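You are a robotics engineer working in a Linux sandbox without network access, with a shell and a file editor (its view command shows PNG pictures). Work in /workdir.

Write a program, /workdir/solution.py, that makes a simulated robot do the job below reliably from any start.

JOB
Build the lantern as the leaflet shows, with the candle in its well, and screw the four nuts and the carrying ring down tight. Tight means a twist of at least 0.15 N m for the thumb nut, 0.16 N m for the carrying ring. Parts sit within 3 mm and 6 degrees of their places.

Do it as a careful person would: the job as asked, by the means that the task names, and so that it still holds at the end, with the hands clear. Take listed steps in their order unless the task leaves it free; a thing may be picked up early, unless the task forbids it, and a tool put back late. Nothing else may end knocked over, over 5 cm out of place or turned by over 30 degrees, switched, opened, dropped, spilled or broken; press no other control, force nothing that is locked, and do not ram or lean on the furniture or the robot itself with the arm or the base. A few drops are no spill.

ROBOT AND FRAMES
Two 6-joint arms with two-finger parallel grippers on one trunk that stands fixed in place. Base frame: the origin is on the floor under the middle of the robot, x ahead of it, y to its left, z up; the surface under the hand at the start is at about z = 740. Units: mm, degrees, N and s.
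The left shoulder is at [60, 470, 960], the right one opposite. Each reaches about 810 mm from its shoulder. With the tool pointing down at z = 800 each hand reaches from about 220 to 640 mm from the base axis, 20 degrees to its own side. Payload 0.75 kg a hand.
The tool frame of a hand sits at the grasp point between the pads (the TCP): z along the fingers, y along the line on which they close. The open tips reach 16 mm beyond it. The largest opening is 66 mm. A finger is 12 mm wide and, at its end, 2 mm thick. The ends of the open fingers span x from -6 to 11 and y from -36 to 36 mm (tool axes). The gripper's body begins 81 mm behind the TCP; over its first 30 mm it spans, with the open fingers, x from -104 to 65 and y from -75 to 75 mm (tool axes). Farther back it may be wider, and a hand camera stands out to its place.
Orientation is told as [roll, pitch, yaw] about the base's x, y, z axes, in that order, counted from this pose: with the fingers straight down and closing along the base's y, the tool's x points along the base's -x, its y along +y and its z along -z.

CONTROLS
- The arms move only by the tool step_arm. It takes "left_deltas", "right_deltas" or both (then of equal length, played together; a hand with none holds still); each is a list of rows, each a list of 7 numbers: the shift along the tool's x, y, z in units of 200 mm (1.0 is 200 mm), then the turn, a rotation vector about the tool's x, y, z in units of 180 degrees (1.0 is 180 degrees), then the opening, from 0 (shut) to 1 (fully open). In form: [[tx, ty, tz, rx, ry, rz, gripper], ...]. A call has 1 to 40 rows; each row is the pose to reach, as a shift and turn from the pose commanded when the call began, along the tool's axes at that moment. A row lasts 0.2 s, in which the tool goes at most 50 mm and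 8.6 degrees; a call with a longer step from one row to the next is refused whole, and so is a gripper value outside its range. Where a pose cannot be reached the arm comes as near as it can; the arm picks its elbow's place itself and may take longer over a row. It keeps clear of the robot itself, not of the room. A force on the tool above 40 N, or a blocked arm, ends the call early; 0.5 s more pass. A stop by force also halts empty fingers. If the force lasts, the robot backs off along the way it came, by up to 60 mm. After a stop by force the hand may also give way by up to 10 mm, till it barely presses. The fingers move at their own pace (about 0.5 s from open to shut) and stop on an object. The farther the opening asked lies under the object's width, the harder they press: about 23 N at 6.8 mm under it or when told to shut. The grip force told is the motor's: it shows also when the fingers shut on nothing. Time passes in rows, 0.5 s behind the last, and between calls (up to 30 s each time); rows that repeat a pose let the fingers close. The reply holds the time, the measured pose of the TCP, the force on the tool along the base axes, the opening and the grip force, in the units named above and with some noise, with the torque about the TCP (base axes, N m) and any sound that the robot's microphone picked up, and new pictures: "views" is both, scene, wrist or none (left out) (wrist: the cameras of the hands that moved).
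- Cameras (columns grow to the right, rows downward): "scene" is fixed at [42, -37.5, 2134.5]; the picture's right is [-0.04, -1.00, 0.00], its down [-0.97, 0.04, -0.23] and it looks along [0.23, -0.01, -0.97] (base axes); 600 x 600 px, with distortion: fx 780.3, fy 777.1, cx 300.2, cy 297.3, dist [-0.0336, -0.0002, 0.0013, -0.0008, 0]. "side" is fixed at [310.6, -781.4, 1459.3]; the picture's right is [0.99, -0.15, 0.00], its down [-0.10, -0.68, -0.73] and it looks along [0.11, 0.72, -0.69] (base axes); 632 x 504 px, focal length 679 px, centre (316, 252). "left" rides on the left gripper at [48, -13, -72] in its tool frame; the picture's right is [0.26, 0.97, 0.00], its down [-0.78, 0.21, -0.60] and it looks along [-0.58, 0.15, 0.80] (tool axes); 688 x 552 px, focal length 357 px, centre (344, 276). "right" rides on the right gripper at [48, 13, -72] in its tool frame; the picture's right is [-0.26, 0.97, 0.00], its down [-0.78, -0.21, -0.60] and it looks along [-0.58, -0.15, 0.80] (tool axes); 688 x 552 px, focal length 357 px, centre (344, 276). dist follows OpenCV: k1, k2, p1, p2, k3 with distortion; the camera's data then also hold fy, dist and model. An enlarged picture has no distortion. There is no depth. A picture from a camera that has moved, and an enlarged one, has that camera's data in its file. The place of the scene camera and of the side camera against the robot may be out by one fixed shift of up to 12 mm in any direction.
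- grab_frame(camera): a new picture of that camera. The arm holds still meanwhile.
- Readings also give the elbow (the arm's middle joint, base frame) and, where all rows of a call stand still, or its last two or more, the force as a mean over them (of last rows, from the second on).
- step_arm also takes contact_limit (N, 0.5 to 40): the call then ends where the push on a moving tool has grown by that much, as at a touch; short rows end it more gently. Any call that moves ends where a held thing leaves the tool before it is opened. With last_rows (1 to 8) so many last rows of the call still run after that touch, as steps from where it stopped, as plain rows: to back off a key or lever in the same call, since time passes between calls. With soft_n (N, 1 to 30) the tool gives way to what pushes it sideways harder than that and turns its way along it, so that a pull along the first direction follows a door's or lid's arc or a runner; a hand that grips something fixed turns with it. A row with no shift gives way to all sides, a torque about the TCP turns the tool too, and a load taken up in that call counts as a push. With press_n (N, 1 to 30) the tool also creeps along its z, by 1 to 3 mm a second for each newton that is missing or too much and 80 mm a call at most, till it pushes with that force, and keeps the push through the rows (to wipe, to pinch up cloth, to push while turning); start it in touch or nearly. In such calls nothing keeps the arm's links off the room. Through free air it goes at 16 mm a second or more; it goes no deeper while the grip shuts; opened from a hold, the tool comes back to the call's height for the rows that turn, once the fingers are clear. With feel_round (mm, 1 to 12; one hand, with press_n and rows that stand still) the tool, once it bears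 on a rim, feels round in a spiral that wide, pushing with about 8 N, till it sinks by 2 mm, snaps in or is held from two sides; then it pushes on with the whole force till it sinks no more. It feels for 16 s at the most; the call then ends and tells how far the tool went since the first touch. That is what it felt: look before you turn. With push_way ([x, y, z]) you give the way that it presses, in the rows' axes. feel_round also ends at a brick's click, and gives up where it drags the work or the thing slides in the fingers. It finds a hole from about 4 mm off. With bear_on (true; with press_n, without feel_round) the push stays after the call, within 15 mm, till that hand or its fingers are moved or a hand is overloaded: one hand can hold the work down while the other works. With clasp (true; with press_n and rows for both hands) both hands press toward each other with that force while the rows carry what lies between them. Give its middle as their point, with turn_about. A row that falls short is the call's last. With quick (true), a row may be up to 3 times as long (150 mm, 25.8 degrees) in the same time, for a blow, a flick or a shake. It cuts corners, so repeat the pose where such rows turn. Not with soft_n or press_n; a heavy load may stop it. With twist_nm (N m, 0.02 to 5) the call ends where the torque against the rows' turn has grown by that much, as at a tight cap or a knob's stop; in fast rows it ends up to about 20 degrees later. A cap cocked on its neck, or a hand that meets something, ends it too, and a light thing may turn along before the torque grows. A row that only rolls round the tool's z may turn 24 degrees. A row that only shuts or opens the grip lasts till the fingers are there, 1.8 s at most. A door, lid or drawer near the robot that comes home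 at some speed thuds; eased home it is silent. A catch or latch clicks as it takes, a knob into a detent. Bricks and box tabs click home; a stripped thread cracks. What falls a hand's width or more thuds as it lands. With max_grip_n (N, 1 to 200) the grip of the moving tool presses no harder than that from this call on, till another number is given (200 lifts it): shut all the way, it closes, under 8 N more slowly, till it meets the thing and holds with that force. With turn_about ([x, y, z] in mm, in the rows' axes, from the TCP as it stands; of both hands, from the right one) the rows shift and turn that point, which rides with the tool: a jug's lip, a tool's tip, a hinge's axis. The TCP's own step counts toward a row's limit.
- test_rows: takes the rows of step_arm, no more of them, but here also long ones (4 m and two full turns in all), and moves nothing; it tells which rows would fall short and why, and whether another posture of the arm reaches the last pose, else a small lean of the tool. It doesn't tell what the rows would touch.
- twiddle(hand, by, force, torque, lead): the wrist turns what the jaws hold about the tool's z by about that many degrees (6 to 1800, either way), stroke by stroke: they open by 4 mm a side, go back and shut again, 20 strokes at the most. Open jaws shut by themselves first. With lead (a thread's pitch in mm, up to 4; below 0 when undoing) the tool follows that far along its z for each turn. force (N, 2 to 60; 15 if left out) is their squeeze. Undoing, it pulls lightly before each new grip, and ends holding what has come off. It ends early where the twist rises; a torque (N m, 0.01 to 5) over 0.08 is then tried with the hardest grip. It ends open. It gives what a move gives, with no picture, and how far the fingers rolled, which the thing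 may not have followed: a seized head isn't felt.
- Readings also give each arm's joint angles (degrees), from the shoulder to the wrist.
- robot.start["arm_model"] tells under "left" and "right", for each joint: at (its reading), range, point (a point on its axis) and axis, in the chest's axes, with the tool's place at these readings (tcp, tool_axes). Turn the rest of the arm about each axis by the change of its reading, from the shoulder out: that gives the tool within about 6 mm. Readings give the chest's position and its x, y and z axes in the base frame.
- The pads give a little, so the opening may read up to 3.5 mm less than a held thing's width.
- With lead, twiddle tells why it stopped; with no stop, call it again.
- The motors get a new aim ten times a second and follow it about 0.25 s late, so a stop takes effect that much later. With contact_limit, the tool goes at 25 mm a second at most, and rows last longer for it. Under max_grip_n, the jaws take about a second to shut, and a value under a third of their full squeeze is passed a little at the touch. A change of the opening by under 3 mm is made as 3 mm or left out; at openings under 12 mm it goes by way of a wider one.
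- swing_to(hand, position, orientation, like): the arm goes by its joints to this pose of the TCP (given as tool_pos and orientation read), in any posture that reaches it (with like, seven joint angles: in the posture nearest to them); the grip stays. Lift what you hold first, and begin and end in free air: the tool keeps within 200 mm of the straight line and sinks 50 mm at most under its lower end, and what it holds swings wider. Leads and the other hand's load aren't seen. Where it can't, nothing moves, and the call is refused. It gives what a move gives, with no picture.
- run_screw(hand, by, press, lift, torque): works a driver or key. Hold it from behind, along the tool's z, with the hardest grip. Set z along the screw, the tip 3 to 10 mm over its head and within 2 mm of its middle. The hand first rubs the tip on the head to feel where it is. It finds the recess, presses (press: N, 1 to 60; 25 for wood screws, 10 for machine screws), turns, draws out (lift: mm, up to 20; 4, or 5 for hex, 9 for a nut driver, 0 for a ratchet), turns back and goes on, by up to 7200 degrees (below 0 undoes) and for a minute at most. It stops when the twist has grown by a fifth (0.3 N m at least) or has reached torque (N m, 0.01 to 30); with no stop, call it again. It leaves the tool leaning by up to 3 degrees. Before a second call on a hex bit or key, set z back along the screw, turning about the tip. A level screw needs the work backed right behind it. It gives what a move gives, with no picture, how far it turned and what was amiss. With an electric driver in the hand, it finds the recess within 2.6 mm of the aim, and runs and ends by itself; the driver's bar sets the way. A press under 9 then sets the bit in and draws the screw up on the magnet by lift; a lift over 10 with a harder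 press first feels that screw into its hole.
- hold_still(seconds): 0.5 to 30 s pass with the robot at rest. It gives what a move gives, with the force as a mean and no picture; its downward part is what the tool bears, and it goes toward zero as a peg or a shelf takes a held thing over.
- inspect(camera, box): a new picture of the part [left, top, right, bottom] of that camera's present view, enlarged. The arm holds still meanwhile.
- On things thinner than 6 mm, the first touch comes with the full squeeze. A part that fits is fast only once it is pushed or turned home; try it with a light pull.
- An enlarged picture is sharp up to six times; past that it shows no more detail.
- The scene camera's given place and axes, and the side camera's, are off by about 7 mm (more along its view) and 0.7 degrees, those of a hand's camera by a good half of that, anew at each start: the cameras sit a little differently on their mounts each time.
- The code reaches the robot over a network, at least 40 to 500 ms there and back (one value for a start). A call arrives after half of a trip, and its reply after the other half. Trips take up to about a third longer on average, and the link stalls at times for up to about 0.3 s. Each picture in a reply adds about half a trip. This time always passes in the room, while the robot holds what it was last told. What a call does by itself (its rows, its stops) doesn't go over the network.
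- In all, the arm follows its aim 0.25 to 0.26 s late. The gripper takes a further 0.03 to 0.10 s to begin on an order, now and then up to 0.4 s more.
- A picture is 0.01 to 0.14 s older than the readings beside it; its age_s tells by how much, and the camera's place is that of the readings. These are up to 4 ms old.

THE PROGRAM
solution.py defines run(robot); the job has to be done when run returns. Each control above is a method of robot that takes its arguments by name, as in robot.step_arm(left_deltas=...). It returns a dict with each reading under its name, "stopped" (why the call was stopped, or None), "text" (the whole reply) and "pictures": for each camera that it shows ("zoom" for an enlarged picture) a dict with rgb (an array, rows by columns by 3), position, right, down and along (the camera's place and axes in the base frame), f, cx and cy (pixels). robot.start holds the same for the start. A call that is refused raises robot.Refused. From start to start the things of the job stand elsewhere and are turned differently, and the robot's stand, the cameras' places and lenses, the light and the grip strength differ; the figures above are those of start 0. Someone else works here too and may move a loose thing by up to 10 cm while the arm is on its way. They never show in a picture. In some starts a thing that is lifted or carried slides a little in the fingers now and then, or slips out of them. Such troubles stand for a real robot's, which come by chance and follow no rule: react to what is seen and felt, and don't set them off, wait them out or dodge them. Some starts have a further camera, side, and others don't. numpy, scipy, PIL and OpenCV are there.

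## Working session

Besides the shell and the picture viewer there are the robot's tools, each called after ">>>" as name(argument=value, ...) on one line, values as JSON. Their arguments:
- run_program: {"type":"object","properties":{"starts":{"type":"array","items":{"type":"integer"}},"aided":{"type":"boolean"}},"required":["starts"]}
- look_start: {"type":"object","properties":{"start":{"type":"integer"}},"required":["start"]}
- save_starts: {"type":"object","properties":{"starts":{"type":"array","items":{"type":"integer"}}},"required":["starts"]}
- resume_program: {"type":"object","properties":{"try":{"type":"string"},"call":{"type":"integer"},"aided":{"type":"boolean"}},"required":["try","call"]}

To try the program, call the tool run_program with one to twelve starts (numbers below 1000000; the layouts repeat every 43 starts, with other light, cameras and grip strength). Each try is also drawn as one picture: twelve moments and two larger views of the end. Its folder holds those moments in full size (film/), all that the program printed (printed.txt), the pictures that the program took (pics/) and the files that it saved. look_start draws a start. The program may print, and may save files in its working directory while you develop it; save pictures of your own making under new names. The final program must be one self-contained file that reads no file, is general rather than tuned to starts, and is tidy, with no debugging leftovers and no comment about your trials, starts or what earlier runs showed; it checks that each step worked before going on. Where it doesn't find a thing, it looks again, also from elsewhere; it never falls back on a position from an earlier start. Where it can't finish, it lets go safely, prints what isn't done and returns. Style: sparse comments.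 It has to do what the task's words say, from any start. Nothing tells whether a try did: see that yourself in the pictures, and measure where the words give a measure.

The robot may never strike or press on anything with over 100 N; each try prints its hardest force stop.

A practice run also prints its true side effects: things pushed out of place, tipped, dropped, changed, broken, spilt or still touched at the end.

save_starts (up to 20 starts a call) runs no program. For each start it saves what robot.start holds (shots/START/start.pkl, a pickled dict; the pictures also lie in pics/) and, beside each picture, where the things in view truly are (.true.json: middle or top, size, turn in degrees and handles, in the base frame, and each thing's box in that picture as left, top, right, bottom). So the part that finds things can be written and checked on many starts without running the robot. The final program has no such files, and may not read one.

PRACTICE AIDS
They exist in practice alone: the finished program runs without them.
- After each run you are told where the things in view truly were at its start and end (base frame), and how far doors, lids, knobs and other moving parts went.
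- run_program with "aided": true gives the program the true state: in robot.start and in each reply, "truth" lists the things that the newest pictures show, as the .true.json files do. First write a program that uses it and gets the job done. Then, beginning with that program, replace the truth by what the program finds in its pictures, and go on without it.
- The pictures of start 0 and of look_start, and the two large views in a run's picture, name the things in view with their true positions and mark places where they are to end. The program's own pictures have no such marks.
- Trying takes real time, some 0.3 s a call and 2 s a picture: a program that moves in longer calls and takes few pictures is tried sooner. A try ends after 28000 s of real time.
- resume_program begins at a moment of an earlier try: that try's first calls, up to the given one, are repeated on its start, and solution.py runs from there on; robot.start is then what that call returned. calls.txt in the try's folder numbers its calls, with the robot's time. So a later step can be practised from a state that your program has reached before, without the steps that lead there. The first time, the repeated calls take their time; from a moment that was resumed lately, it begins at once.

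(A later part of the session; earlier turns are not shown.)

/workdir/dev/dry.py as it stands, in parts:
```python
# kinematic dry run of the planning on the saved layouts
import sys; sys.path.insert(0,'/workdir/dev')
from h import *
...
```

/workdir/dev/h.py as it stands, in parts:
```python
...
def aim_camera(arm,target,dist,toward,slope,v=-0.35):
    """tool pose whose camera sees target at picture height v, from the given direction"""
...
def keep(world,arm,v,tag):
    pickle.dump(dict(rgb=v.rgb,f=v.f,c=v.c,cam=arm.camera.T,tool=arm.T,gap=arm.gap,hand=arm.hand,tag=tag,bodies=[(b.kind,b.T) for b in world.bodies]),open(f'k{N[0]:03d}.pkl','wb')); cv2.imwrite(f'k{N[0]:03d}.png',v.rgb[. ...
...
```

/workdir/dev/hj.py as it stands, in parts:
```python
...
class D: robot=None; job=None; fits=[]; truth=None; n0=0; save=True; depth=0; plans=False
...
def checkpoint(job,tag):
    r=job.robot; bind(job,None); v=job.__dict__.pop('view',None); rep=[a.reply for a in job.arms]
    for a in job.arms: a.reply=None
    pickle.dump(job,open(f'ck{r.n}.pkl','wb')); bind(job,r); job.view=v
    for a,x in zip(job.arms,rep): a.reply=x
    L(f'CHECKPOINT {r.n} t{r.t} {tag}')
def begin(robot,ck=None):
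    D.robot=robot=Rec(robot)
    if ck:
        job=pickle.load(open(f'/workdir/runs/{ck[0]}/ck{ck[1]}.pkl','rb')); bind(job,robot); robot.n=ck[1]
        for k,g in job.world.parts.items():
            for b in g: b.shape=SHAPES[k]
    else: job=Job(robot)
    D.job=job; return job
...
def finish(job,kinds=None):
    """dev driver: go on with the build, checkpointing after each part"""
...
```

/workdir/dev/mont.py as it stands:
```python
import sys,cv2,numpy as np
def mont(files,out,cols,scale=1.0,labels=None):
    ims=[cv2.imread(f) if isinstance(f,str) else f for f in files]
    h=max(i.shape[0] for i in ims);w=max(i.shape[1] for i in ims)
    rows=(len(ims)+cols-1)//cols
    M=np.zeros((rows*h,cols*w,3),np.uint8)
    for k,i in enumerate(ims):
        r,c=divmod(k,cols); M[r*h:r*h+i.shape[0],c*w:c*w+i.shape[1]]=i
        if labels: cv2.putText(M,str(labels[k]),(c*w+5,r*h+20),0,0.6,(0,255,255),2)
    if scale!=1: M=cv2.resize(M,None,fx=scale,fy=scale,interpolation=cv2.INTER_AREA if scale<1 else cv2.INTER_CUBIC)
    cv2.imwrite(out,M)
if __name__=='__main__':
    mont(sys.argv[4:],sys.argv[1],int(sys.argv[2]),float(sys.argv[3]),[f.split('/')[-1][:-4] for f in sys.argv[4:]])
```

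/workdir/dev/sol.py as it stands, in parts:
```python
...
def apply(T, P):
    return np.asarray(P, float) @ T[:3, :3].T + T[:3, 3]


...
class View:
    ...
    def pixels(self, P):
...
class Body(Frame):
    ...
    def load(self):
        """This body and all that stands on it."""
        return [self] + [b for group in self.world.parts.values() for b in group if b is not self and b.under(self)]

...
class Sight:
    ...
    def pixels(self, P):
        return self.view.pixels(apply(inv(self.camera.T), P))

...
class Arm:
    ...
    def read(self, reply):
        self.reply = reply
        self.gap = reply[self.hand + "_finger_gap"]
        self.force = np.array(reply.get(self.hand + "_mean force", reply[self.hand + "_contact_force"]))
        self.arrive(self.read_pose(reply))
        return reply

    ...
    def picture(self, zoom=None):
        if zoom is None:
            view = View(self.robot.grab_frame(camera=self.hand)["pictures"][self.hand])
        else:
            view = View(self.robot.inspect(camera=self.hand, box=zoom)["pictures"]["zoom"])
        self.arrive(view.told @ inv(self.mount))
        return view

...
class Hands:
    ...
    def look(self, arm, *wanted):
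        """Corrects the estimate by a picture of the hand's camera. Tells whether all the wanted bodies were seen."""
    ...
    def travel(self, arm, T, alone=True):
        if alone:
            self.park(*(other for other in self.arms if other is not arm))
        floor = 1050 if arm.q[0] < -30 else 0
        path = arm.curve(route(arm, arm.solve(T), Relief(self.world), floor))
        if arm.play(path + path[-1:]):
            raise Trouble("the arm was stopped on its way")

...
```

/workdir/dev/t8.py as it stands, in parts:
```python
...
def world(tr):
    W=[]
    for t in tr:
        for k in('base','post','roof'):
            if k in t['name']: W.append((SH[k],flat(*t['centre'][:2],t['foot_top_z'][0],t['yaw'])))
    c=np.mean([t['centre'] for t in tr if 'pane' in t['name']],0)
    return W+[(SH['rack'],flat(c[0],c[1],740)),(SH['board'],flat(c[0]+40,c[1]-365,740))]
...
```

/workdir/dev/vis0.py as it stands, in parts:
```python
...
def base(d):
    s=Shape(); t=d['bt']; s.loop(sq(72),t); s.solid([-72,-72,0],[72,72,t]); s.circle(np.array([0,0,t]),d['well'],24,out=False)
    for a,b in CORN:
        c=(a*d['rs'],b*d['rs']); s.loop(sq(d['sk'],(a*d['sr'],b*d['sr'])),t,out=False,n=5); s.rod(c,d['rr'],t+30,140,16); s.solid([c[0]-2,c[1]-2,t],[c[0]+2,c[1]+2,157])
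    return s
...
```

```bash
cd /workdir; ls runs/023_start15 | head -150 | tr '\n' ' '; echo; W=170 dev/lg 023_start15 | grep -n "pane" | head -80
```

```text
calls.txt ck118.pkl ck146.pkl ck192.pkl ck214.pkl ck258.pkl ck318.pkl ck347.pkl ck37.pkl ck56.pkl ck83.pkl film film.png log.txt pics printed.txt solution.py v0021.jpg v0024.jpg v0027.jpg v0031.jpg v0034.jpg v0037.jpg v0040.jpg v0042.jpg v0055.jpg v0056.jpg v0059.jpg v0065.jpg v0070.jpg v0072.jpg v0074.jpg v0079.jpg v0083.jpg v0085.jpg v0092.jpg v0098.jpg v0100.jpg v0102.jpg v0107.jpg v0109.jpg v0114.jpg v0118.jpg v0120.jpg v0127.jpg v0133.jpg v0135.jpg v0137.jpg v0142.jpg v0146.jpg v0148.jpg v0155.jpg v0161.jpg v0163.jpg v0167.jpg v0169.jpg v0172.jpg v0174.jpg v0179.jpg v0181.jpg v0183.jpg v0188.jpg v0192.jpg v0195.jpg v0203.jpg v0208.jpg v0210.jpg v0214.jpg v0216.jpg v0222.jpg v0226.jpg v0228.jpg v0234.jpg v0236.jpg v0241.jpg v0243.jpg v0248.jpg v0250.jpg v0252.jpg v0254.jpg v0258.jpg v0260.jpg v0267.jpg v0272.jpg v0274.jpg v0280.jpg v0282.jpg v0287.jpg v0289.jpg v0295.jpg v0297.jpg v0302.jpg v0304.jpg v0310.jpg v0312.jpg v0314.jpg v0318.jpg v0320.jpg v0326.jpg v0331.jpg v0333.jpg v0339.jpg v0341.jpg v0343.jpg v0347.jpg v0349.jpg v0355.jpg v0359.jpg v0361.jpg v0366.jpg v0368.jpg v0370.jpg v0374.jpg 
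102:213 > install pane
103:213 PLAN pane left cost 0.2 tilt 0/0 camz 0.00 spot [0,0,78] to [262,27,764]
104:215 LOOK board:0.96/93 rack:0.85/108 roof:0.93/241 pane:0.90/87 | at [430.2,206,802.5] y90 true [430,200,803] z746.0 y-90 t0
105:221 LOOK base+:0.78/550 board:0.98/59 pane:0.94/49 | miss [-1.6,1.2,125,-0.5,-0.1,-0] true [260,21,946] z889.0 y-89 t1
106:221 > enter left pane pane
107:225 LOOK base+:0.80/527 board:0.96/56 pane:0.92/50 | miss [-0.7,-1.4,114.6,-0.1,0.2,0.1] true [263,23,936] z879.0 y-89 t0
108:227 LOOK base+:0.78/547 board:0.96/56 pane:0.88/50 | miss [1,-1.6,126.3,0.1,-0.6,0.3] true [263,24,948] z890.0 y-89 t1
110:233 LOOK base+:0.79/513 board:0.98/55 pane:0.92/51 | miss [2.4,-2.9,114.7,0.1,-0.8,0.4] true [264,25,936] z879.0 y-89 t0
111:235 LOOK base+:0.81/552 board:0.98/58 pane:0.90/50 | miss [2,-3.2,130.7,0,-0.9,0] true [264,24,952] z895.0 y-89 t1
112:240 LOOK base+:0.78/518 board:0.98/56 pane:0.85/67 | miss [3.4,0.6,114.2,1.4,-1.3,-0.2] true [262,25,935] z878.0 y-90 t2
113:242 LOOK base+:0.80/555 board:0.98/60 pane:0.90/51 | miss [3.5,-1.3,131.4,0.2,-1.7,-0.1] true [263,24,953] z895.0 y-90 t1
114:247 LOOK base+:0.77/521 board:0.93/58 pane:0.82/50 | miss [1.5,-0,107.6,-0.5,-0.2,-0.3] true [261,24,929] z872.0 y-90 t1
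115:247 > lower left pane pane 
116:249 LOOK base+:0.79/220 board:0.84/19 pane:0.85/47 | miss [-0,-0.2,12.2,0.2,0.3,0.2] true [262,23,834] z776.0 y-89 t1
117:251 LOOK base+:0.77/183 pane:0.89/44 | miss [2.1,0,1.7,-0.4,-0.3,-0.3] true [261,24,822] z765.0 y-90 t1
118:253 LOOK base+:0.80/178 pane:0.97/34 | miss [2.4,0.4,0.4,-0,-0.5,0.2] true [260,25,821] z764.0 y-90 t1
119:253 > let_go left pane 
120:257 LOOK base+:0.77/395(s27) pane:0.90/40 | miss [2.7,0.7,0.3,0.1,-0.5,0.4] true [260,25,821] z764.0 y-90 t0
121:257 CHECKPOINT 258 t458.7 pane
122:257 > install pane
123:257 PLAN pane left cost 1.6 tilt 0/0 camz -0.00 spot [0,0,78] to [311,-21,764]
124:259 LOOK board:0.96/132 rack:0.91/93 roof:0.92/165 pane:0.75/52 | at [479.8,205,802.8] y90 true [480,200,803] z746.0 y-90 t0
125:266 LOOK base+:0.78/426 pane:0.84/55 | miss [-5.4,-0.3,127.9,0.9,0.8,-0.3] true [307,-27,950] z893.0 y180 t0
126:266 > enter left pane pane
127:271 LOOK base+:0.78/414 pane:0.85/54 | miss [2.3,-2.1,112.9,-0.3,-0.3,0] true [313,-27,935] z877.0 y180 t2
128:273 LOOK base+:0.82/426 roof:0.93/14(s17) pane:0.89/54 | miss [2.5,-1.9,131.3,-0.6,-0.7,-0.3] true [314,-27,953] z896.0 y180 t2
129:279 LOOK base+:0.75/410 pane:0.90/63 | miss [1.2,-1.9,112.8,-0.3,-0.3,-0] true [313,-27,935] z878.0 y180 t1
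130:281 LOOK base+:0.79/423 roof:1.00/14 pane:0.86/56 | miss [0.9,-3.4,130.8,-0.4,0,-0.1] true [313,-29,953] z896.0 y180 t1
131:286 LOOK base+:0.74/410 pane:0.81/69 | miss [2.1,-0.1,111.9,1.4,-1.2,1.5] true [313,-27,934] z876.0 y-179 t2
132:288 LOOK base+:0.79/423 pane:0.85/54 | miss [3.6,-2.7,128.2,0,-1.6,0.7] true [314,-28,950] z892.0 y-180 t2
134:294 LOOK base+:0.77/411 pane:0.88/56 | miss [0.2,-0.6,114.4,0.2,-0.1,0.4] true [311,-26,937] z880.0 y180 t0
135:296 LOOK base+:0.76/417 pane:0.77/57 | miss [0.4,-0.1,123,0.9,0.3,0.3] true [312,-26,946] z889.0 y180 t0
136:301 LOOK base+:0.74/411 pane:0.84/50 | miss [-0.1,-1.3,113.1,-0.5,0.6,0.1] true [312,-26,936] z879.0 y180 t1
137:303 LOOK base+:0.76/425 pane:0.84/55 | miss [0.4,0.5,133,0,0,-0.1] true [312,-25,956] z899.0 y179 t1
138:309 LOOK base+:0.71/407 pane:0.89/53 | miss [0.9,0.4,101.2,0.2,0.1,-0.1] true [312,-25,924] z867.0 y179 t0
139:309 > lower left pane pane 
140:311 LOOK base+:0.62/215 pane:0.78/54 | miss [1.9,-0.6,12.7,0.4,-0.6,0.8] true [311,-26,835] z778.0 y-180 t0
141:313 LOOK base+:0.61/187 pane:0.85/48 | miss [1.5,-0.1,-1.5,0.1,-0.5,0.4] true [312,-26,821] z764.0 y180 t0
142:313 > let_go left pane 
143:317 LOOK base+:0.70/350 pane:0.77/86 | miss [1.5,0.6,0.1,0.5,-0.6,-0.1] true [311,-26,821] z764.0 y180 t0
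144:317 CHECKPOINT 318 t549.9 pane
145:317 > install pane
146:317 PLAN pane left cost 0.6 tilt 0/0 camz -0.00 spot [0,0,78] to [362,29,764]
147:319 LOOK board:0.97/98 rack:0.89/82 roof:0.93/107 pane:0.88/52 | at [530.2,205.3,802.9] y90 true [530,200,803] z746.0 y-90 t0
148:325 LOOK base+:0.78/416 board:1.00/25 pane:0.89/53 | miss [-2,-1.4,122.7,0.3,0.4,-0.7] true [362,24,943] z886.0 y-91 t0
149:325 > enter left pane pane
150:330 LOOK base+:0.70/422 board:0.86/14 pane:0.83/48 | miss [-1.1,3,113.7,-0,-0.9,0.9] true [358,24,934] z876.0 y-89 t2
151:332 LOOK base+:0.72/429 board:0.96/23 pane:0.86/50 | miss [1.4,4.5,133,0.3,-1.3,0.5] true [357,26,953] z895.0 y-90 t2
153:338 LOOK base+:0.69/406 board:1.00/14 pane:0.84/50 | miss [0.6,1.2,100.1,0.2,-0.6,-0.2] true [360,26,921] z863.0 y-90 t1
154:338 > lower left pane pane 
155:340 LOOK base+:0.74/205 pane:0.90/48 | miss [-1.1,0.1,8.3,0.5,0,0.2] true [361,24,829] z772.0 y-90 t1
156:342 LOOK base+:0.79/191 pane:0.93/43 | miss [0.8,-0.2,-0,0.2,-0.3,0.1] true [361,25,821] z764.0 y-90 t0
157:342 > let_go left pane 
158:346 LOOK base+:0.81/326 roof:0.85/125 pane:0.82/40 | miss [1.9,1.3,-0.2,0.4,-0.6,-0.4] true [361,26,821] z764.0 y-90 t0
159:346 CHECKPOINT 347 t595.2 pane
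160:346 > install pane
161:346 PLAN pane left cost 1.8 tilt 12/12 camz 0.21 spot [0,0,92] to [311,79,764]
162:348 LOOK rack:1.00/106 pane:0.88/52 | at [580.1,204.5,802.7] y90 true [580,200,803] z746.0 y-90 t0
163:354 LOOK base+:0.79/491 board:1.00/14 pane:0.84/45 | miss [-1.6,0.3,125.6,0.7,2.4,0.9] true [312,74,947] z890.0 y-180 t0
164:354 > enter left pane pane
166:358 LOOK base+:0.79/452 board:1.00/15 pane:0.76/45 | miss [1.4,-3.2,112.2,-0.5,-0.9,-0.3] true [311,72,934] z874.0 y179 t3
167:360 LOOK base+:0.76/491 board:1.00/20 pane:0.79/47 | miss [-0.5,-0,130.7,0.1,0,-0.1] true [311,75,951] z892.0 y179 t3
168:365 LOOK base+:0.74/421 pane:0.83/48 | miss [-2.7,-0,100.4,0.3,0.5,0.2] true [309,75,921] z862.0 y179 t3
169:365 > lower left pane pane 
170:367 LOOK base+:0.74/214 pane:0.73/44 | miss [0.7,0.4,5.1,-0.2,0.2,0] true [310,75,825] z768.0 y-180 t1
171:369 LOOK base+:0.72/212 pane:0.85/40 | miss [7.7,-0.6,0.8,-0.1,-2.3,-0.3] true [311,75,821] z764.0 y-180 t0
172:369 > let_go left pane 
173:373 LOOK base+:0.81/321 rack:0.94/47 pane:0.90/60 | miss [7.4,-1.2,0.7,-0.8,-3,-0.4] true [311,75,821] z764.0 y-180 t0
174:373 TROUBLE the pane does not sit in its place
```

View /workdir/start0/pics/000_side.png

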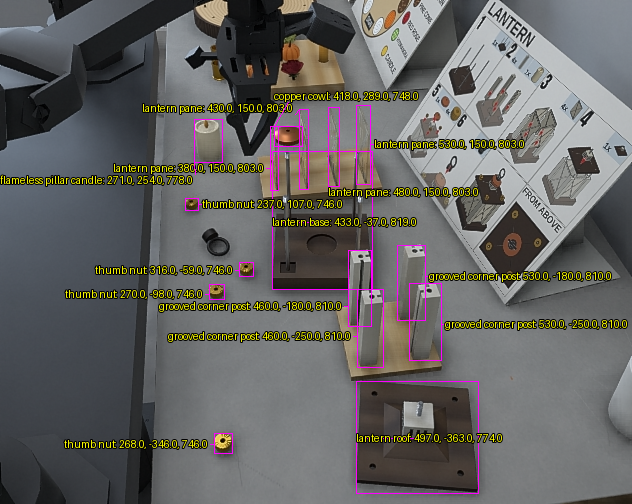

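```bash
cd /workdir; ls runs/023_start15/pics | head; ls runs/023_start15/pics | wc -l; python3 dev/mont.py view/a.png 2 1 runs/023_start15/v0222.jpg runs/023_start15/v0228.jpg runs/023_start15/v0267.jpg runs/023_start15/v0374.jpg
```

```text
000_left.json
000_left.png
000_right.json
000_right.png
000_scene.json
000_scene.png
000_side.json
000_side.png
002_scene.json
002_scene.png
246
```

View /workdir/view/a.png

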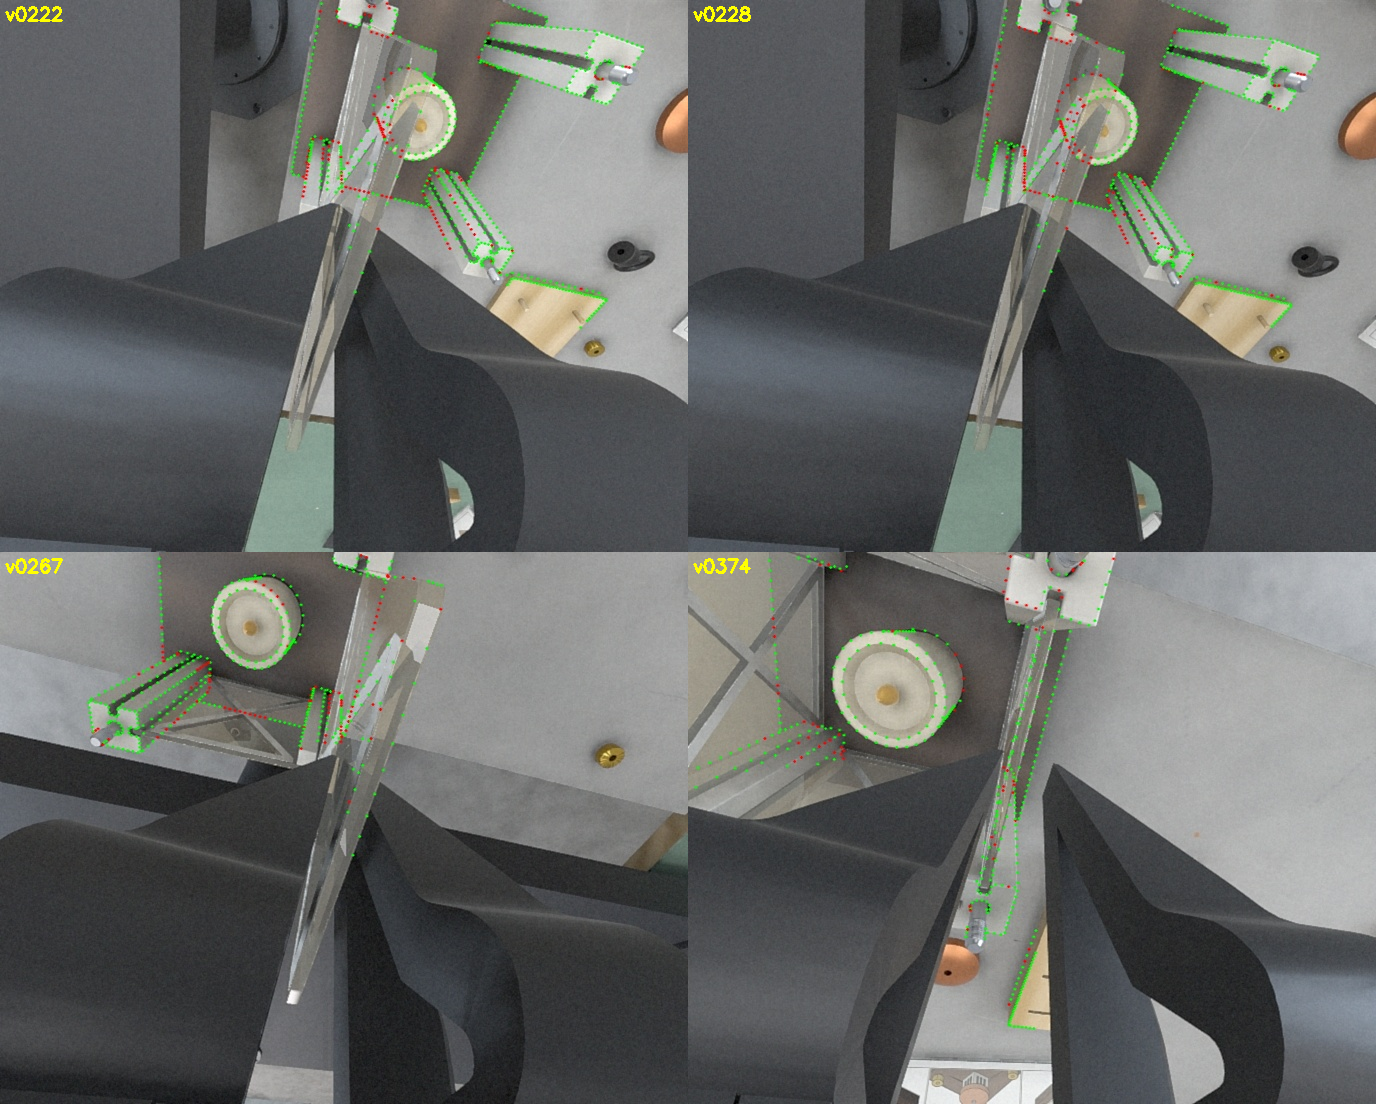

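```bash
cd /workdir; W=170 dev/lg 023_start0 | grep -n "pane" | head -60;  W=170 dev/lg 023_start27 | grep "pane" | head -40
```

```text
122:224 > install pane
123:224 PLAN pane left cost 0.3 tilt 0/0 camz -0.00 spot [0,0,78] to [224,-24,764]
124:226 LOOK board:0.98/93 rack:0.90/119 roof:0.90/200 pane:0.77/57 | at [375,151.9,802.8] y90 true [380,150,803] z746.0 y-90 t0
125:232 LOOK base+:0.83/584 board:0.90/58 pane:0.84/57 | miss [-2.6,0.7,123.9,0.4,0.9,-0.2] true [229,-26,946] z889.0 y-90 t0
126:232 > enter left pane pane
128:237 LOOK base+:0.81/528 board:0.92/51 pane:0.84/57 | miss [-0.2,0.2,101.8,0.4,-0.7,0.2] true [229,-25,923] z865.0 y-90 t1
129:237 > lower left pane pane 
130:239 LOOK base+:0.76/246 board:0.86/22 pane:0.83/53 | miss [0.6,0.1,9.5,-0.1,0,-0.1] true [228,-24,830] z773.0 y-90 t0
131:241 LOOK base+:0.80/221 board:0.94/18 pane:0.89/44 | miss [1,0.3,0.1,-0.3,0.1,0] true [228,-24,821] z764.0 y-90 t0
132:241 > let_go left pane 
133:245 LOOK base+:0.81/414 pane:0.84/94 | miss [-0.5,1.2,0.5,0.5,0.3,-0.4] true [228,-24,821] z764.0 y-90 t0
134:245 CHECKPOINT 246 t419.9 pane
135:245 > install pane
136:245 PLAN pane left cost 6.6 tilt 22/22 camz 0.37 spot [0,0,92] to [274,-73,764]
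137:247 LOOK rack:0.96/103 pane:0.83/52 | at [424.9,151.7,802.8] y90 true [430,150,803] z746.0 y-90 t0
138:253 LOOK base+:0.88/529 board:0.96/70 rack:1.00/35 roof:0.99/81 pane:0.79/58 | miss [-2.2,1.3,127.3,0.6,0.6,0.1] true [278,-74,949] z892.0 y180 t1
139:253 > enter left pane pane
141:259 LOOK base+:0.83/540 board:1.00/67 rack:1.00/23 roof:0.97/80 pane:0.85/61 | miss [-0.4,-1.3,111.2,0.1,-0.1,-0.1] true [278,-76,933] z876.0 y179 t0
142:261 LOOK base+:0.83/496 board:0.97/77 rack:0.97/38 roof:0.98/110 pane:0.85/60 | miss [1.3,0.7,128.9,-0.3,0.7,0.3] true [281,-74,951] z894.0 y180 t1
143:267 LOOK base+:0.87/517 board:0.97/73 rack:0.96/24 roof:0.98/103 pane:0.88/56 | miss [1.3,-3.6,111.9,-1.1,0.3,0] true [281,-78,935] z877.0 y180 t3
144:269 LOOK base+:0.87/500 board:0.94/82 rack:0.95/38 roof:0.98/150 pane:0.82/60 | miss [3.8,-4.9,133.2,-1.8,0.4,-0.2] true [283,-78,956] z898.0 y180 t3
145:274 LOOK base+:0.87/578 board:0.99/70 rack:1.00/26 roof:0.98/91 pane:0.60/91(s26) | miss [-8.6,3.5,115.9,3,-0.4,-1.2] true [281,-76,943] z875.0 y-180 t17
146:276 LOOK base+:0.80/436 board:0.96/85 rack:0.96/47 roof:0.99/98 pane:0.62/85 | miss [3.6,11.6,124,4,0.2,0.3] true [294,-69,950] z883.0 y-179 t17
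147:282 LOOK base+:0.86/571 board:1.00/71 rack:1.00/15 roof:0.98/129 pane:0.79/71 | miss [-2.7,-5.6,108.6,-1.9,-0.8,-0.8] true [286,-81,935] z868.0 y-179 t18
148:284 LOOK base+:0.90/591 board:0.92/78 rack:1.00/28 roof:0.95/202 pane:0.70/73 | miss [-2.9,-8.9,135.6,-2.7,-2.2,-1.4] true [284,-83,962] z895.0 y-179 t18
149:290 LOOK base+:0.86/557 board:0.98/66 rack:1.00/16 roof:0.99/81 pane:0.72/61 | miss [-3.1,-2.8,103.2,-1,1.5,-1.3] true [289,-79,930] z863.0 y-180 t17
150:292 LOOK base+:0.86/556 board:0.96/72 rack:1.00/36 roof:0.98/114 pane:0.67/61 | miss [-4.5,-2.2,130.7,-0.5,1.8,-1.2] true [289,-78,957] z890.0 y-179 t17
151:298 LOOK base+:0.79/529 board:0.97/74 rack:1.00/23 roof:0.99/83 pane:0.51/84 | miss [0.3,5.9,103.1,2.7,-0.3,0] true [293,-74,930] z862.0 y-178 t20
152:300 LOOK base+:0.84/516 board:0.98/82 rack:1.00/46 roof:0.98/111 pane:0.67/72 | miss [-2.1,5.9,129.7,2.1,0.8,-0.4] true [292,-73,957] z889.0 y-178 t20
153:306 LOOK base+:0.86/563 board:0.97/74 rack:1.00/17 roof:0.99/105 pane:0.70/66 | miss [-0.2,-2.5,103.9,-0.4,-1.5,-0.3] true [291,-80,931] z863.0 y-178 t22
154:306 > lower left pane pane 
155:308 LOOK base+:0.22/295! pane:0.40/58! | at [249.1,-91.1,845.3] y-3 true [285,-93,877] z816.0 y-170 t70
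156:308 LOOK base+:0.22/285! pane:0.35/63! | at [249.1,-91.2,845.2] y-3 true [286,-93,876] z816.0 y-170 t70
157:308 TROUBLE the pane was not seen in the hand
157 > install pane
157 PLAN pane left cost 0.6 tilt 0/0 camz -0.00 spot [0,0,78] to [346,31,764]
159 LOOK base+:0.95/124 board:0.95/98 rack:0.79/123 roof:0.89/200 pane:0.88/130 | at [376,253.9,802.8] y91 true [380,250,803] z746.0 y-90 t0
166 LOOK base+:0.89/448 board:0.98/48 rack:0.96/99 roof:0.97/31 pane:0.82/83 | miss [1.6,1.1,124.5,-0.6,-0.2,0.1] true [345,27,946] z889.0 y-36 t1
166 > enter left pane pane
171 LOOK base+:0.91/435 board:1.00/20 rack:0.98/92 roof:0.93/27 pane:0.83/88 | miss [-1,0.3,105.5,0.4,0.2,0.4] true [348,27,927] z871.0 y-37 t0
171 > lower left pane pane 
173 LOOK base+:0.87/267 rack:1.00/16 pane:0.85/72 | miss [-1.4,0.3,10.3,0.1,0.5,-0.3] true [348,27,833] z776.0 y-37 t0
175 LOOK base+:0.83/241 pane:0.89/53 | miss [0.7,-0.2,-1.5,-0.1,-0.2,0] true [347,28,821] z764.0 y-37 t0
175 > let_go left pane 
179 LOOK base+:0.88/387 board:0.92/13 rack:0.99/83 pane:0.93/69 | miss [1.5,-0.9,-0.9,-0.3,-0.2,-0.3] true [347,28,821] z764.0 y-37 t0
179 CHECKPOINT 180 t275.5 pane
179 > install pane
179 PLAN pane left cost 2.1 tilt 12/12 camz -0.21 spot [0,0,92] to [289,-51,764]
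181 LOOK board:0.95/127 rack:0.81/94 roof:0.85/240 pane:0.88/127 | at [426,254.4,802.8] y91 true [430,250,803] z746.0 y-90 t0
187 LOOK base+:0.83/540 board:0.80/66 roof:0.95/19 pane:0.80/91 | miss [-1.3,-2.3,118.2,-1.4,0.5,-0.1] true [288,-52,940] z883.0 y-36 t1
187 > enter left pane pane
191 LOOK base+:0.77/543 board:0.80/50 pane:0.81/94 | miss [0.3,2.5,113.7,1,-0.9,1] true [287,-54,935] z878.0 y-36 t1
193 LOOK base+:0.79/531 board:0.84/77 roof:0.98/43 pane:0.82/85 | miss [0,1.7,130.7,0.8,-0.6,1.2] true [288,-54,952] z895.0 y-36 t1
198 LOOK base+:0.79/536 board:0.77/69 pane:0.83/69 | miss [4.1,-2.4,115,-0.9,-1,-0] true [286,-50,936] z878.0 y-37 t1
200 LOOK base+:0.78/536 board:0.80/81 pane:0.88/72 | miss [5.7,-2.6,125.8,-1,-1.7,-0.6] true [285,-49,947] z889.0 y-38 t2
206 LOOK base+:0.77/504 board:0.74/66 pane:0.84/70 | miss [-0.7,0.5,105.9,0.2,-0.1,-0.2] true [288,-53,927] z870.0 y-37 t1
206 > lower left pane pane 
208 LOOK base+:0.70/328 pane:0.79/48 | miss [-1.5,0.3,17.5,0.1,0.3,-0.5] true [289,-54,838] z781.0 y-37 t0
210 LOOK base+:0.76/259 pane:0.92/25 | miss [0.1,-0.3,0.9,-0,-0.3,-0.1] true [288,-54,821] z764.0 y-37 t1
210 > let_go left pane 
214 LOOK base+:0.77/399 board:0.83/24 pane:0.83/70 | miss [-0.5,0.9,0.9,0,-0.2,0] true [288,-54,821] z764.0 y-37 t0
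214 CHECKPOINT 215 t322.0 pane
214 > install pane
214 PLAN pane left cost 0.0 tilt 0/0 camz -0.00 spot [0,0,78] to [278,19,764]
216 LOOK board:0.97/86 rack:0.92/99 roof:0.90/239 pane:0.90/92 | at [476.2,255.3,802.9] y91 true [480,250,803] z746.0 y-90 t0
222 LOOK base+:0.78/604 board:1.00/76 roof:0.97/139 pane:0.85/84 | miss [0.1,-0.3,124.1,-0.4,-1.2,0] true [276,15,945] z888.0 y-127 t0
222 > enter left pane pane
227 LOOK base+:0.79/571 board:1.00/61 roof:0.98/115 pane:0.86/85 | miss [0.7,0.5,105.2,0.5,0.2,-0.1] true [278,17,927] z870.0 y-127 t1
227 > lower left pane pane 
229 LOOK base+:0.81/249 board:1.00/39 roof:1.00/29 pane:0.93/69 | miss [0.3,0.7,7.7,0.5,0.4,0] true [278,17,829] z772.0 y-127 t1
231 LOOK base+:0.75/206 board:1.00/28 roof:1.00/13 pane:0.96/54 | miss [0.8,0.3,-0.2,-0.3,-0.1,0.1] true [277,17,821] z764.0 y-126 t0
231 > let_go left pane 
235 LOOK base+:0.82/406 board:1.00/50 roof:1.00/59 pane:0.93/101 | miss [0.8,0.2,0.3,-0.2,0.1,-0.1] true [277,17,821] z764.0 y-126 t0
235 CHECKPOINT 236 t351.4 pane
```

```bash
cd /workdir; python3 dev/mont.py view/a.png 2 1 runs/023_start0/v0254.jpg runs/023_start0/v0268.jpg runs/023_start0/v0275.jpg runs/023_start0/v0277.jpg
```

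```text
(no output)
```

View /workdir/view/a.png

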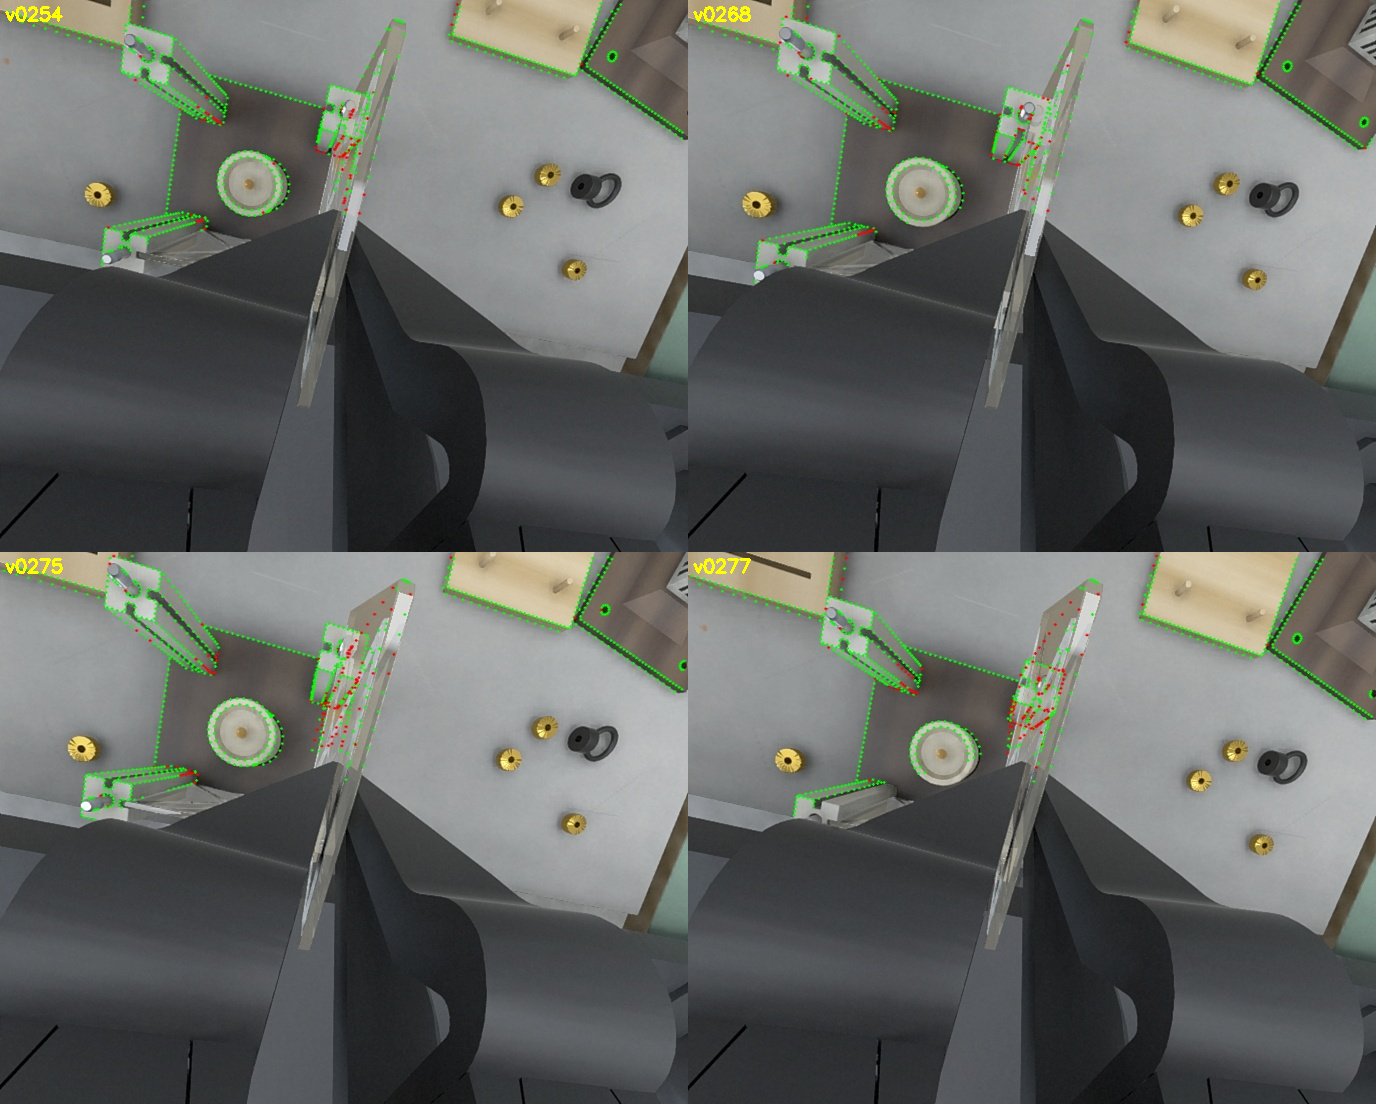

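```bash
cd /workdir; python3 -c "
import json
d=json.load(open('shots/0/pics/000_side.true.json'))
seen=set()
for t in d['things']:
    if t['name'] not in seen: print(t); seen.add(t['name'])
print([k for k in d if k!='things'])
"; cat runs/023_start0/pics/275_left.json; ls runs/023_start0/pics | tail -40 | tr '\n' ' '
```

```text
{'name': 'lantern base', 'centre': [433.0, -37.0, 819.0], 'size': [144.0, 144.0, 157.0], 'yaw': 172.0, 'tilt': 0, 'foot_top_z': [740.0, 897.0], 'box': [272, 151, 372, 289]}
{'name': 'grooved corner post', 'centre': [460.0, -180.0, 810.0], 'size': [22.0, 22.0, 120.0], 'yaw': -90.0, 'tilt': 0, 'foot_top_z': [750.0, 870.0], 'box': [348, 250, 371, 326]}
{'name': 'lantern pane', 'centre': [380.0, 150.0, 803.0], 'size': [87.0, 3.0, 114.0], 'yaw': -90.0, 'tilt': 0, 'foot_top_z': [746.0, 859.0], 'box': [270, 126, 278, 190]}
{'name': 'flameless pillar candle', 'centre': [271.0, 254.0, 778.0], 'size': [44.0, 44.0, 76.0], 'yaw': -132.0, 'tilt': 0, 'foot_top_z': [740.0, 816.0], 'box': [194, 119, 222, 162]}
{'name': 'lantern roof', 'centre': [497.0, -363.0, 774.0], 'size': [136.0, 136.0, 68.0], 'yaw': 167.0, 'tilt': 0, 'foot_top_z': [740.0, 808.0], 'box': [356, 381, 478, 493]}
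{'name': 'copper cowl', 'centre': [418.0, 289.0, 748.0], 'size': [54.0, 54.0, 16.0], 'yaw': 6.0, 'tilt': 0, 'foot_top_z': [740.0, 756.0], 'box': [274, 126, 302, 146]}
{'name': 'thumb nut', 'centre': [316.0, -59.0, 746.0], 'size': [21.0, 21.0, 13.0], 'yaw': 127.0, 'tilt': 0, 'foot_top_z': [740.0, 753.0], 'box': [239, 262, 253, 276]}
['time_s']
{"position": [211.2, 16.8, 937.2], "right": [0.9679, 0.2514, 0.0003], "down": [0.1991, -0.7669, 0.6101], "along": [0.1537, -0.5905, -0.7923], "f": 356.8, "cx": 344.0, "cy": 276.0, "age_s": 0.028}275_left.json 275_left.png 277_left.json 277_left.png 282_left.json 282_left.png 284_left.json 284_left.png 290_left.json 290_left.png 297_left.json 297_left.png 299_left.json 299_left.png 305_left.json 305_left.png 307_left.json 307_left.png 312_left.json 312_left.png 315_left.json 315_left.png 321_left.json 321_left.png 323_left.json 323_left.png 329_left.json 329_left.png 331_left.json 331_left.png 338_left.json 338_left.png 340_left.json 340_left.png 346_left.json 346_left.png 348_left.json 348_left.png 349_left.json 349_left.png 
```

```bash
cd /workdir; cat >> dev/hj.py <<'EOF'
def resync(job,robot,n):
    job.robot.n=n
    for a in job.arms: a.read(robot.start); a.aim=a.q.copy(); a.opening=min(a.gap,66)
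def zoom(arm,p,w=57,name=None):
    v=arm.picture(); u=v.pixels(apply(inv(arm.camera.T),p)); u=np.clip(u,w+1,(v.w-w-1,v.h-w-1)).astype(int).tolist()
    z=arm.picture([u[0]-w,u[1]-w,u[0]+w,u[1]+w]); keep(D.job.world,arm,z,'zoom'); return z
EOF
cat > solution.py <<'EOF'
import sys; sys.path.insert(0,'/workdir/dev')
from hj import *
def run(robot):
    job=begin(robot,("023_start15",347)); resync(job,robot,374)
    b=[p for p in job.world.parts['pane'] if p.seat is None][0]; s=[s for s in job.seats['pane'] if s.body is None][0]
    b.put(s.local,job.base,(.5,.5,.1,.2,.2,.3)); b.seat,s.body,s.done=s,b,True
    l,r=job.arms
    job.look(l)
    for x in (43,-43): zoom(l,apply(s.T,(x,0,114)),40)
    for s in job.seats['pane'][:]:
        if s.T[1,3]<job.base.p[1]-30: break
    p=apply(s.T,(0,0,60))
    T=aim_camera(r,p,190,90,40); job.travel(r,T); job.look(r); keep(job.world,r,job.view,'side')
    for x in ((40,0,108),(-40,0,108),(0,0,57),(40,0,5)): zoom(r,apply(s.T,x),57)
    checkpoint(job,'panes')
    finish(job)
EOF
```

```text
(no output)
```

>>> resume_program(try="023_start15", call=374, aided=true)

```text
start 15: the program ran to its end; ended at 1398 s after 363 calls; force stops 0; side effects: none; picture: runs/024_start15/film.png
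truly, at the start (base frame, mm): lantern base middle [389.0, 38.0, 819.0], turned 133.0 degrees; grooved corner post middle [510.0, -130.0, 810.0], turned -90.0 degrees; lantern pane middle [430.0, 200.0, 803.0], turned -90.0 degrees; grooved corner post middle [580.0, -130.0, 810.0], turned 0.0 degrees; lantern pane middle [480.0, 200.0, 803.0], turned -90.0 degrees; grooved corner post middle [510.0, -200.0, 810.0], turned 0.0 degrees; lantern pane middle [530.0, 200.0, 803.0], turned -90.0 degrees; grooved corner post middle [580.0, -200.0, 810.0], turned 90.0 degrees; lantern pane middle [580.0, 200.0, 803.0], turned -90.0 degrees; flameless pillar candle middle [521.0, 311.0, 778.0], turned -135.0 degrees; lantern roof middle [469.0, -329.0, 774.0], turned -89.0 degrees; copper cowl middle [546.0, 74.0, 748.0], turned 78.0 degrees; thumb nut middle [275.0, -289.0, 746.0], turned 137.0 degrees; thumb nut middle [400.0, -130.0, 746.0], turned 158.0 degrees; thumb nut middle [592.0, -299.0, 746.0], turned -55.0 degrees; thumb nut middle [648.0, -180.0, 746.0], turned -85.0 degrees
truly, at the end (base frame, mm): lantern base middle [307.0, 21.0, 819.0], turned 87.0 degrees; grooved corner post middle [260.0, 73.0, 819.0], turned -91.0 degrees; lantern pane middle [258.0, 23.0, 821.0], turned -93.0 degrees; grooved corner post middle [255.0, -27.0, 819.0], turned -2.0 degrees; lantern pane middle [306.0, -29.0, 821.0], turned 178.0 degrees; grooved corner post middle [360.0, 69.0, 819.0], turned 177.0 degrees; lantern pane middle [357.0, 19.0, 821.0], turned -93.0 degrees; grooved corner post middle [355.0, -31.0, 819.0], turned 87.0 degrees; lantern pane middle [310.0, 71.0, 821.0], turned 177.0 degrees; flameless pillar candle middle [307.0, 22.0, 797.0], turned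 177.0 degrees; lantern roof middle [307.0, 22.0, 913.0], turned -3.0 degrees; copper cowl middle [308.0, 22.0, 931.0], turned 59.0 degrees; thumb nut middle [355.0, -31.0, 893.0], turned 141.0 degrees; thumb nut middle [255.0, -27.0, 893.0], turned 161.0 degrees; thumb nut middle [260.0, 73.0, 893.0], turned -27.0 degrees; thumb nut middle [359.0, 69.0, 893.0], turned -51.0 degrees
#737 t1398 trouble in ferry: there is no place to set the ring down
```

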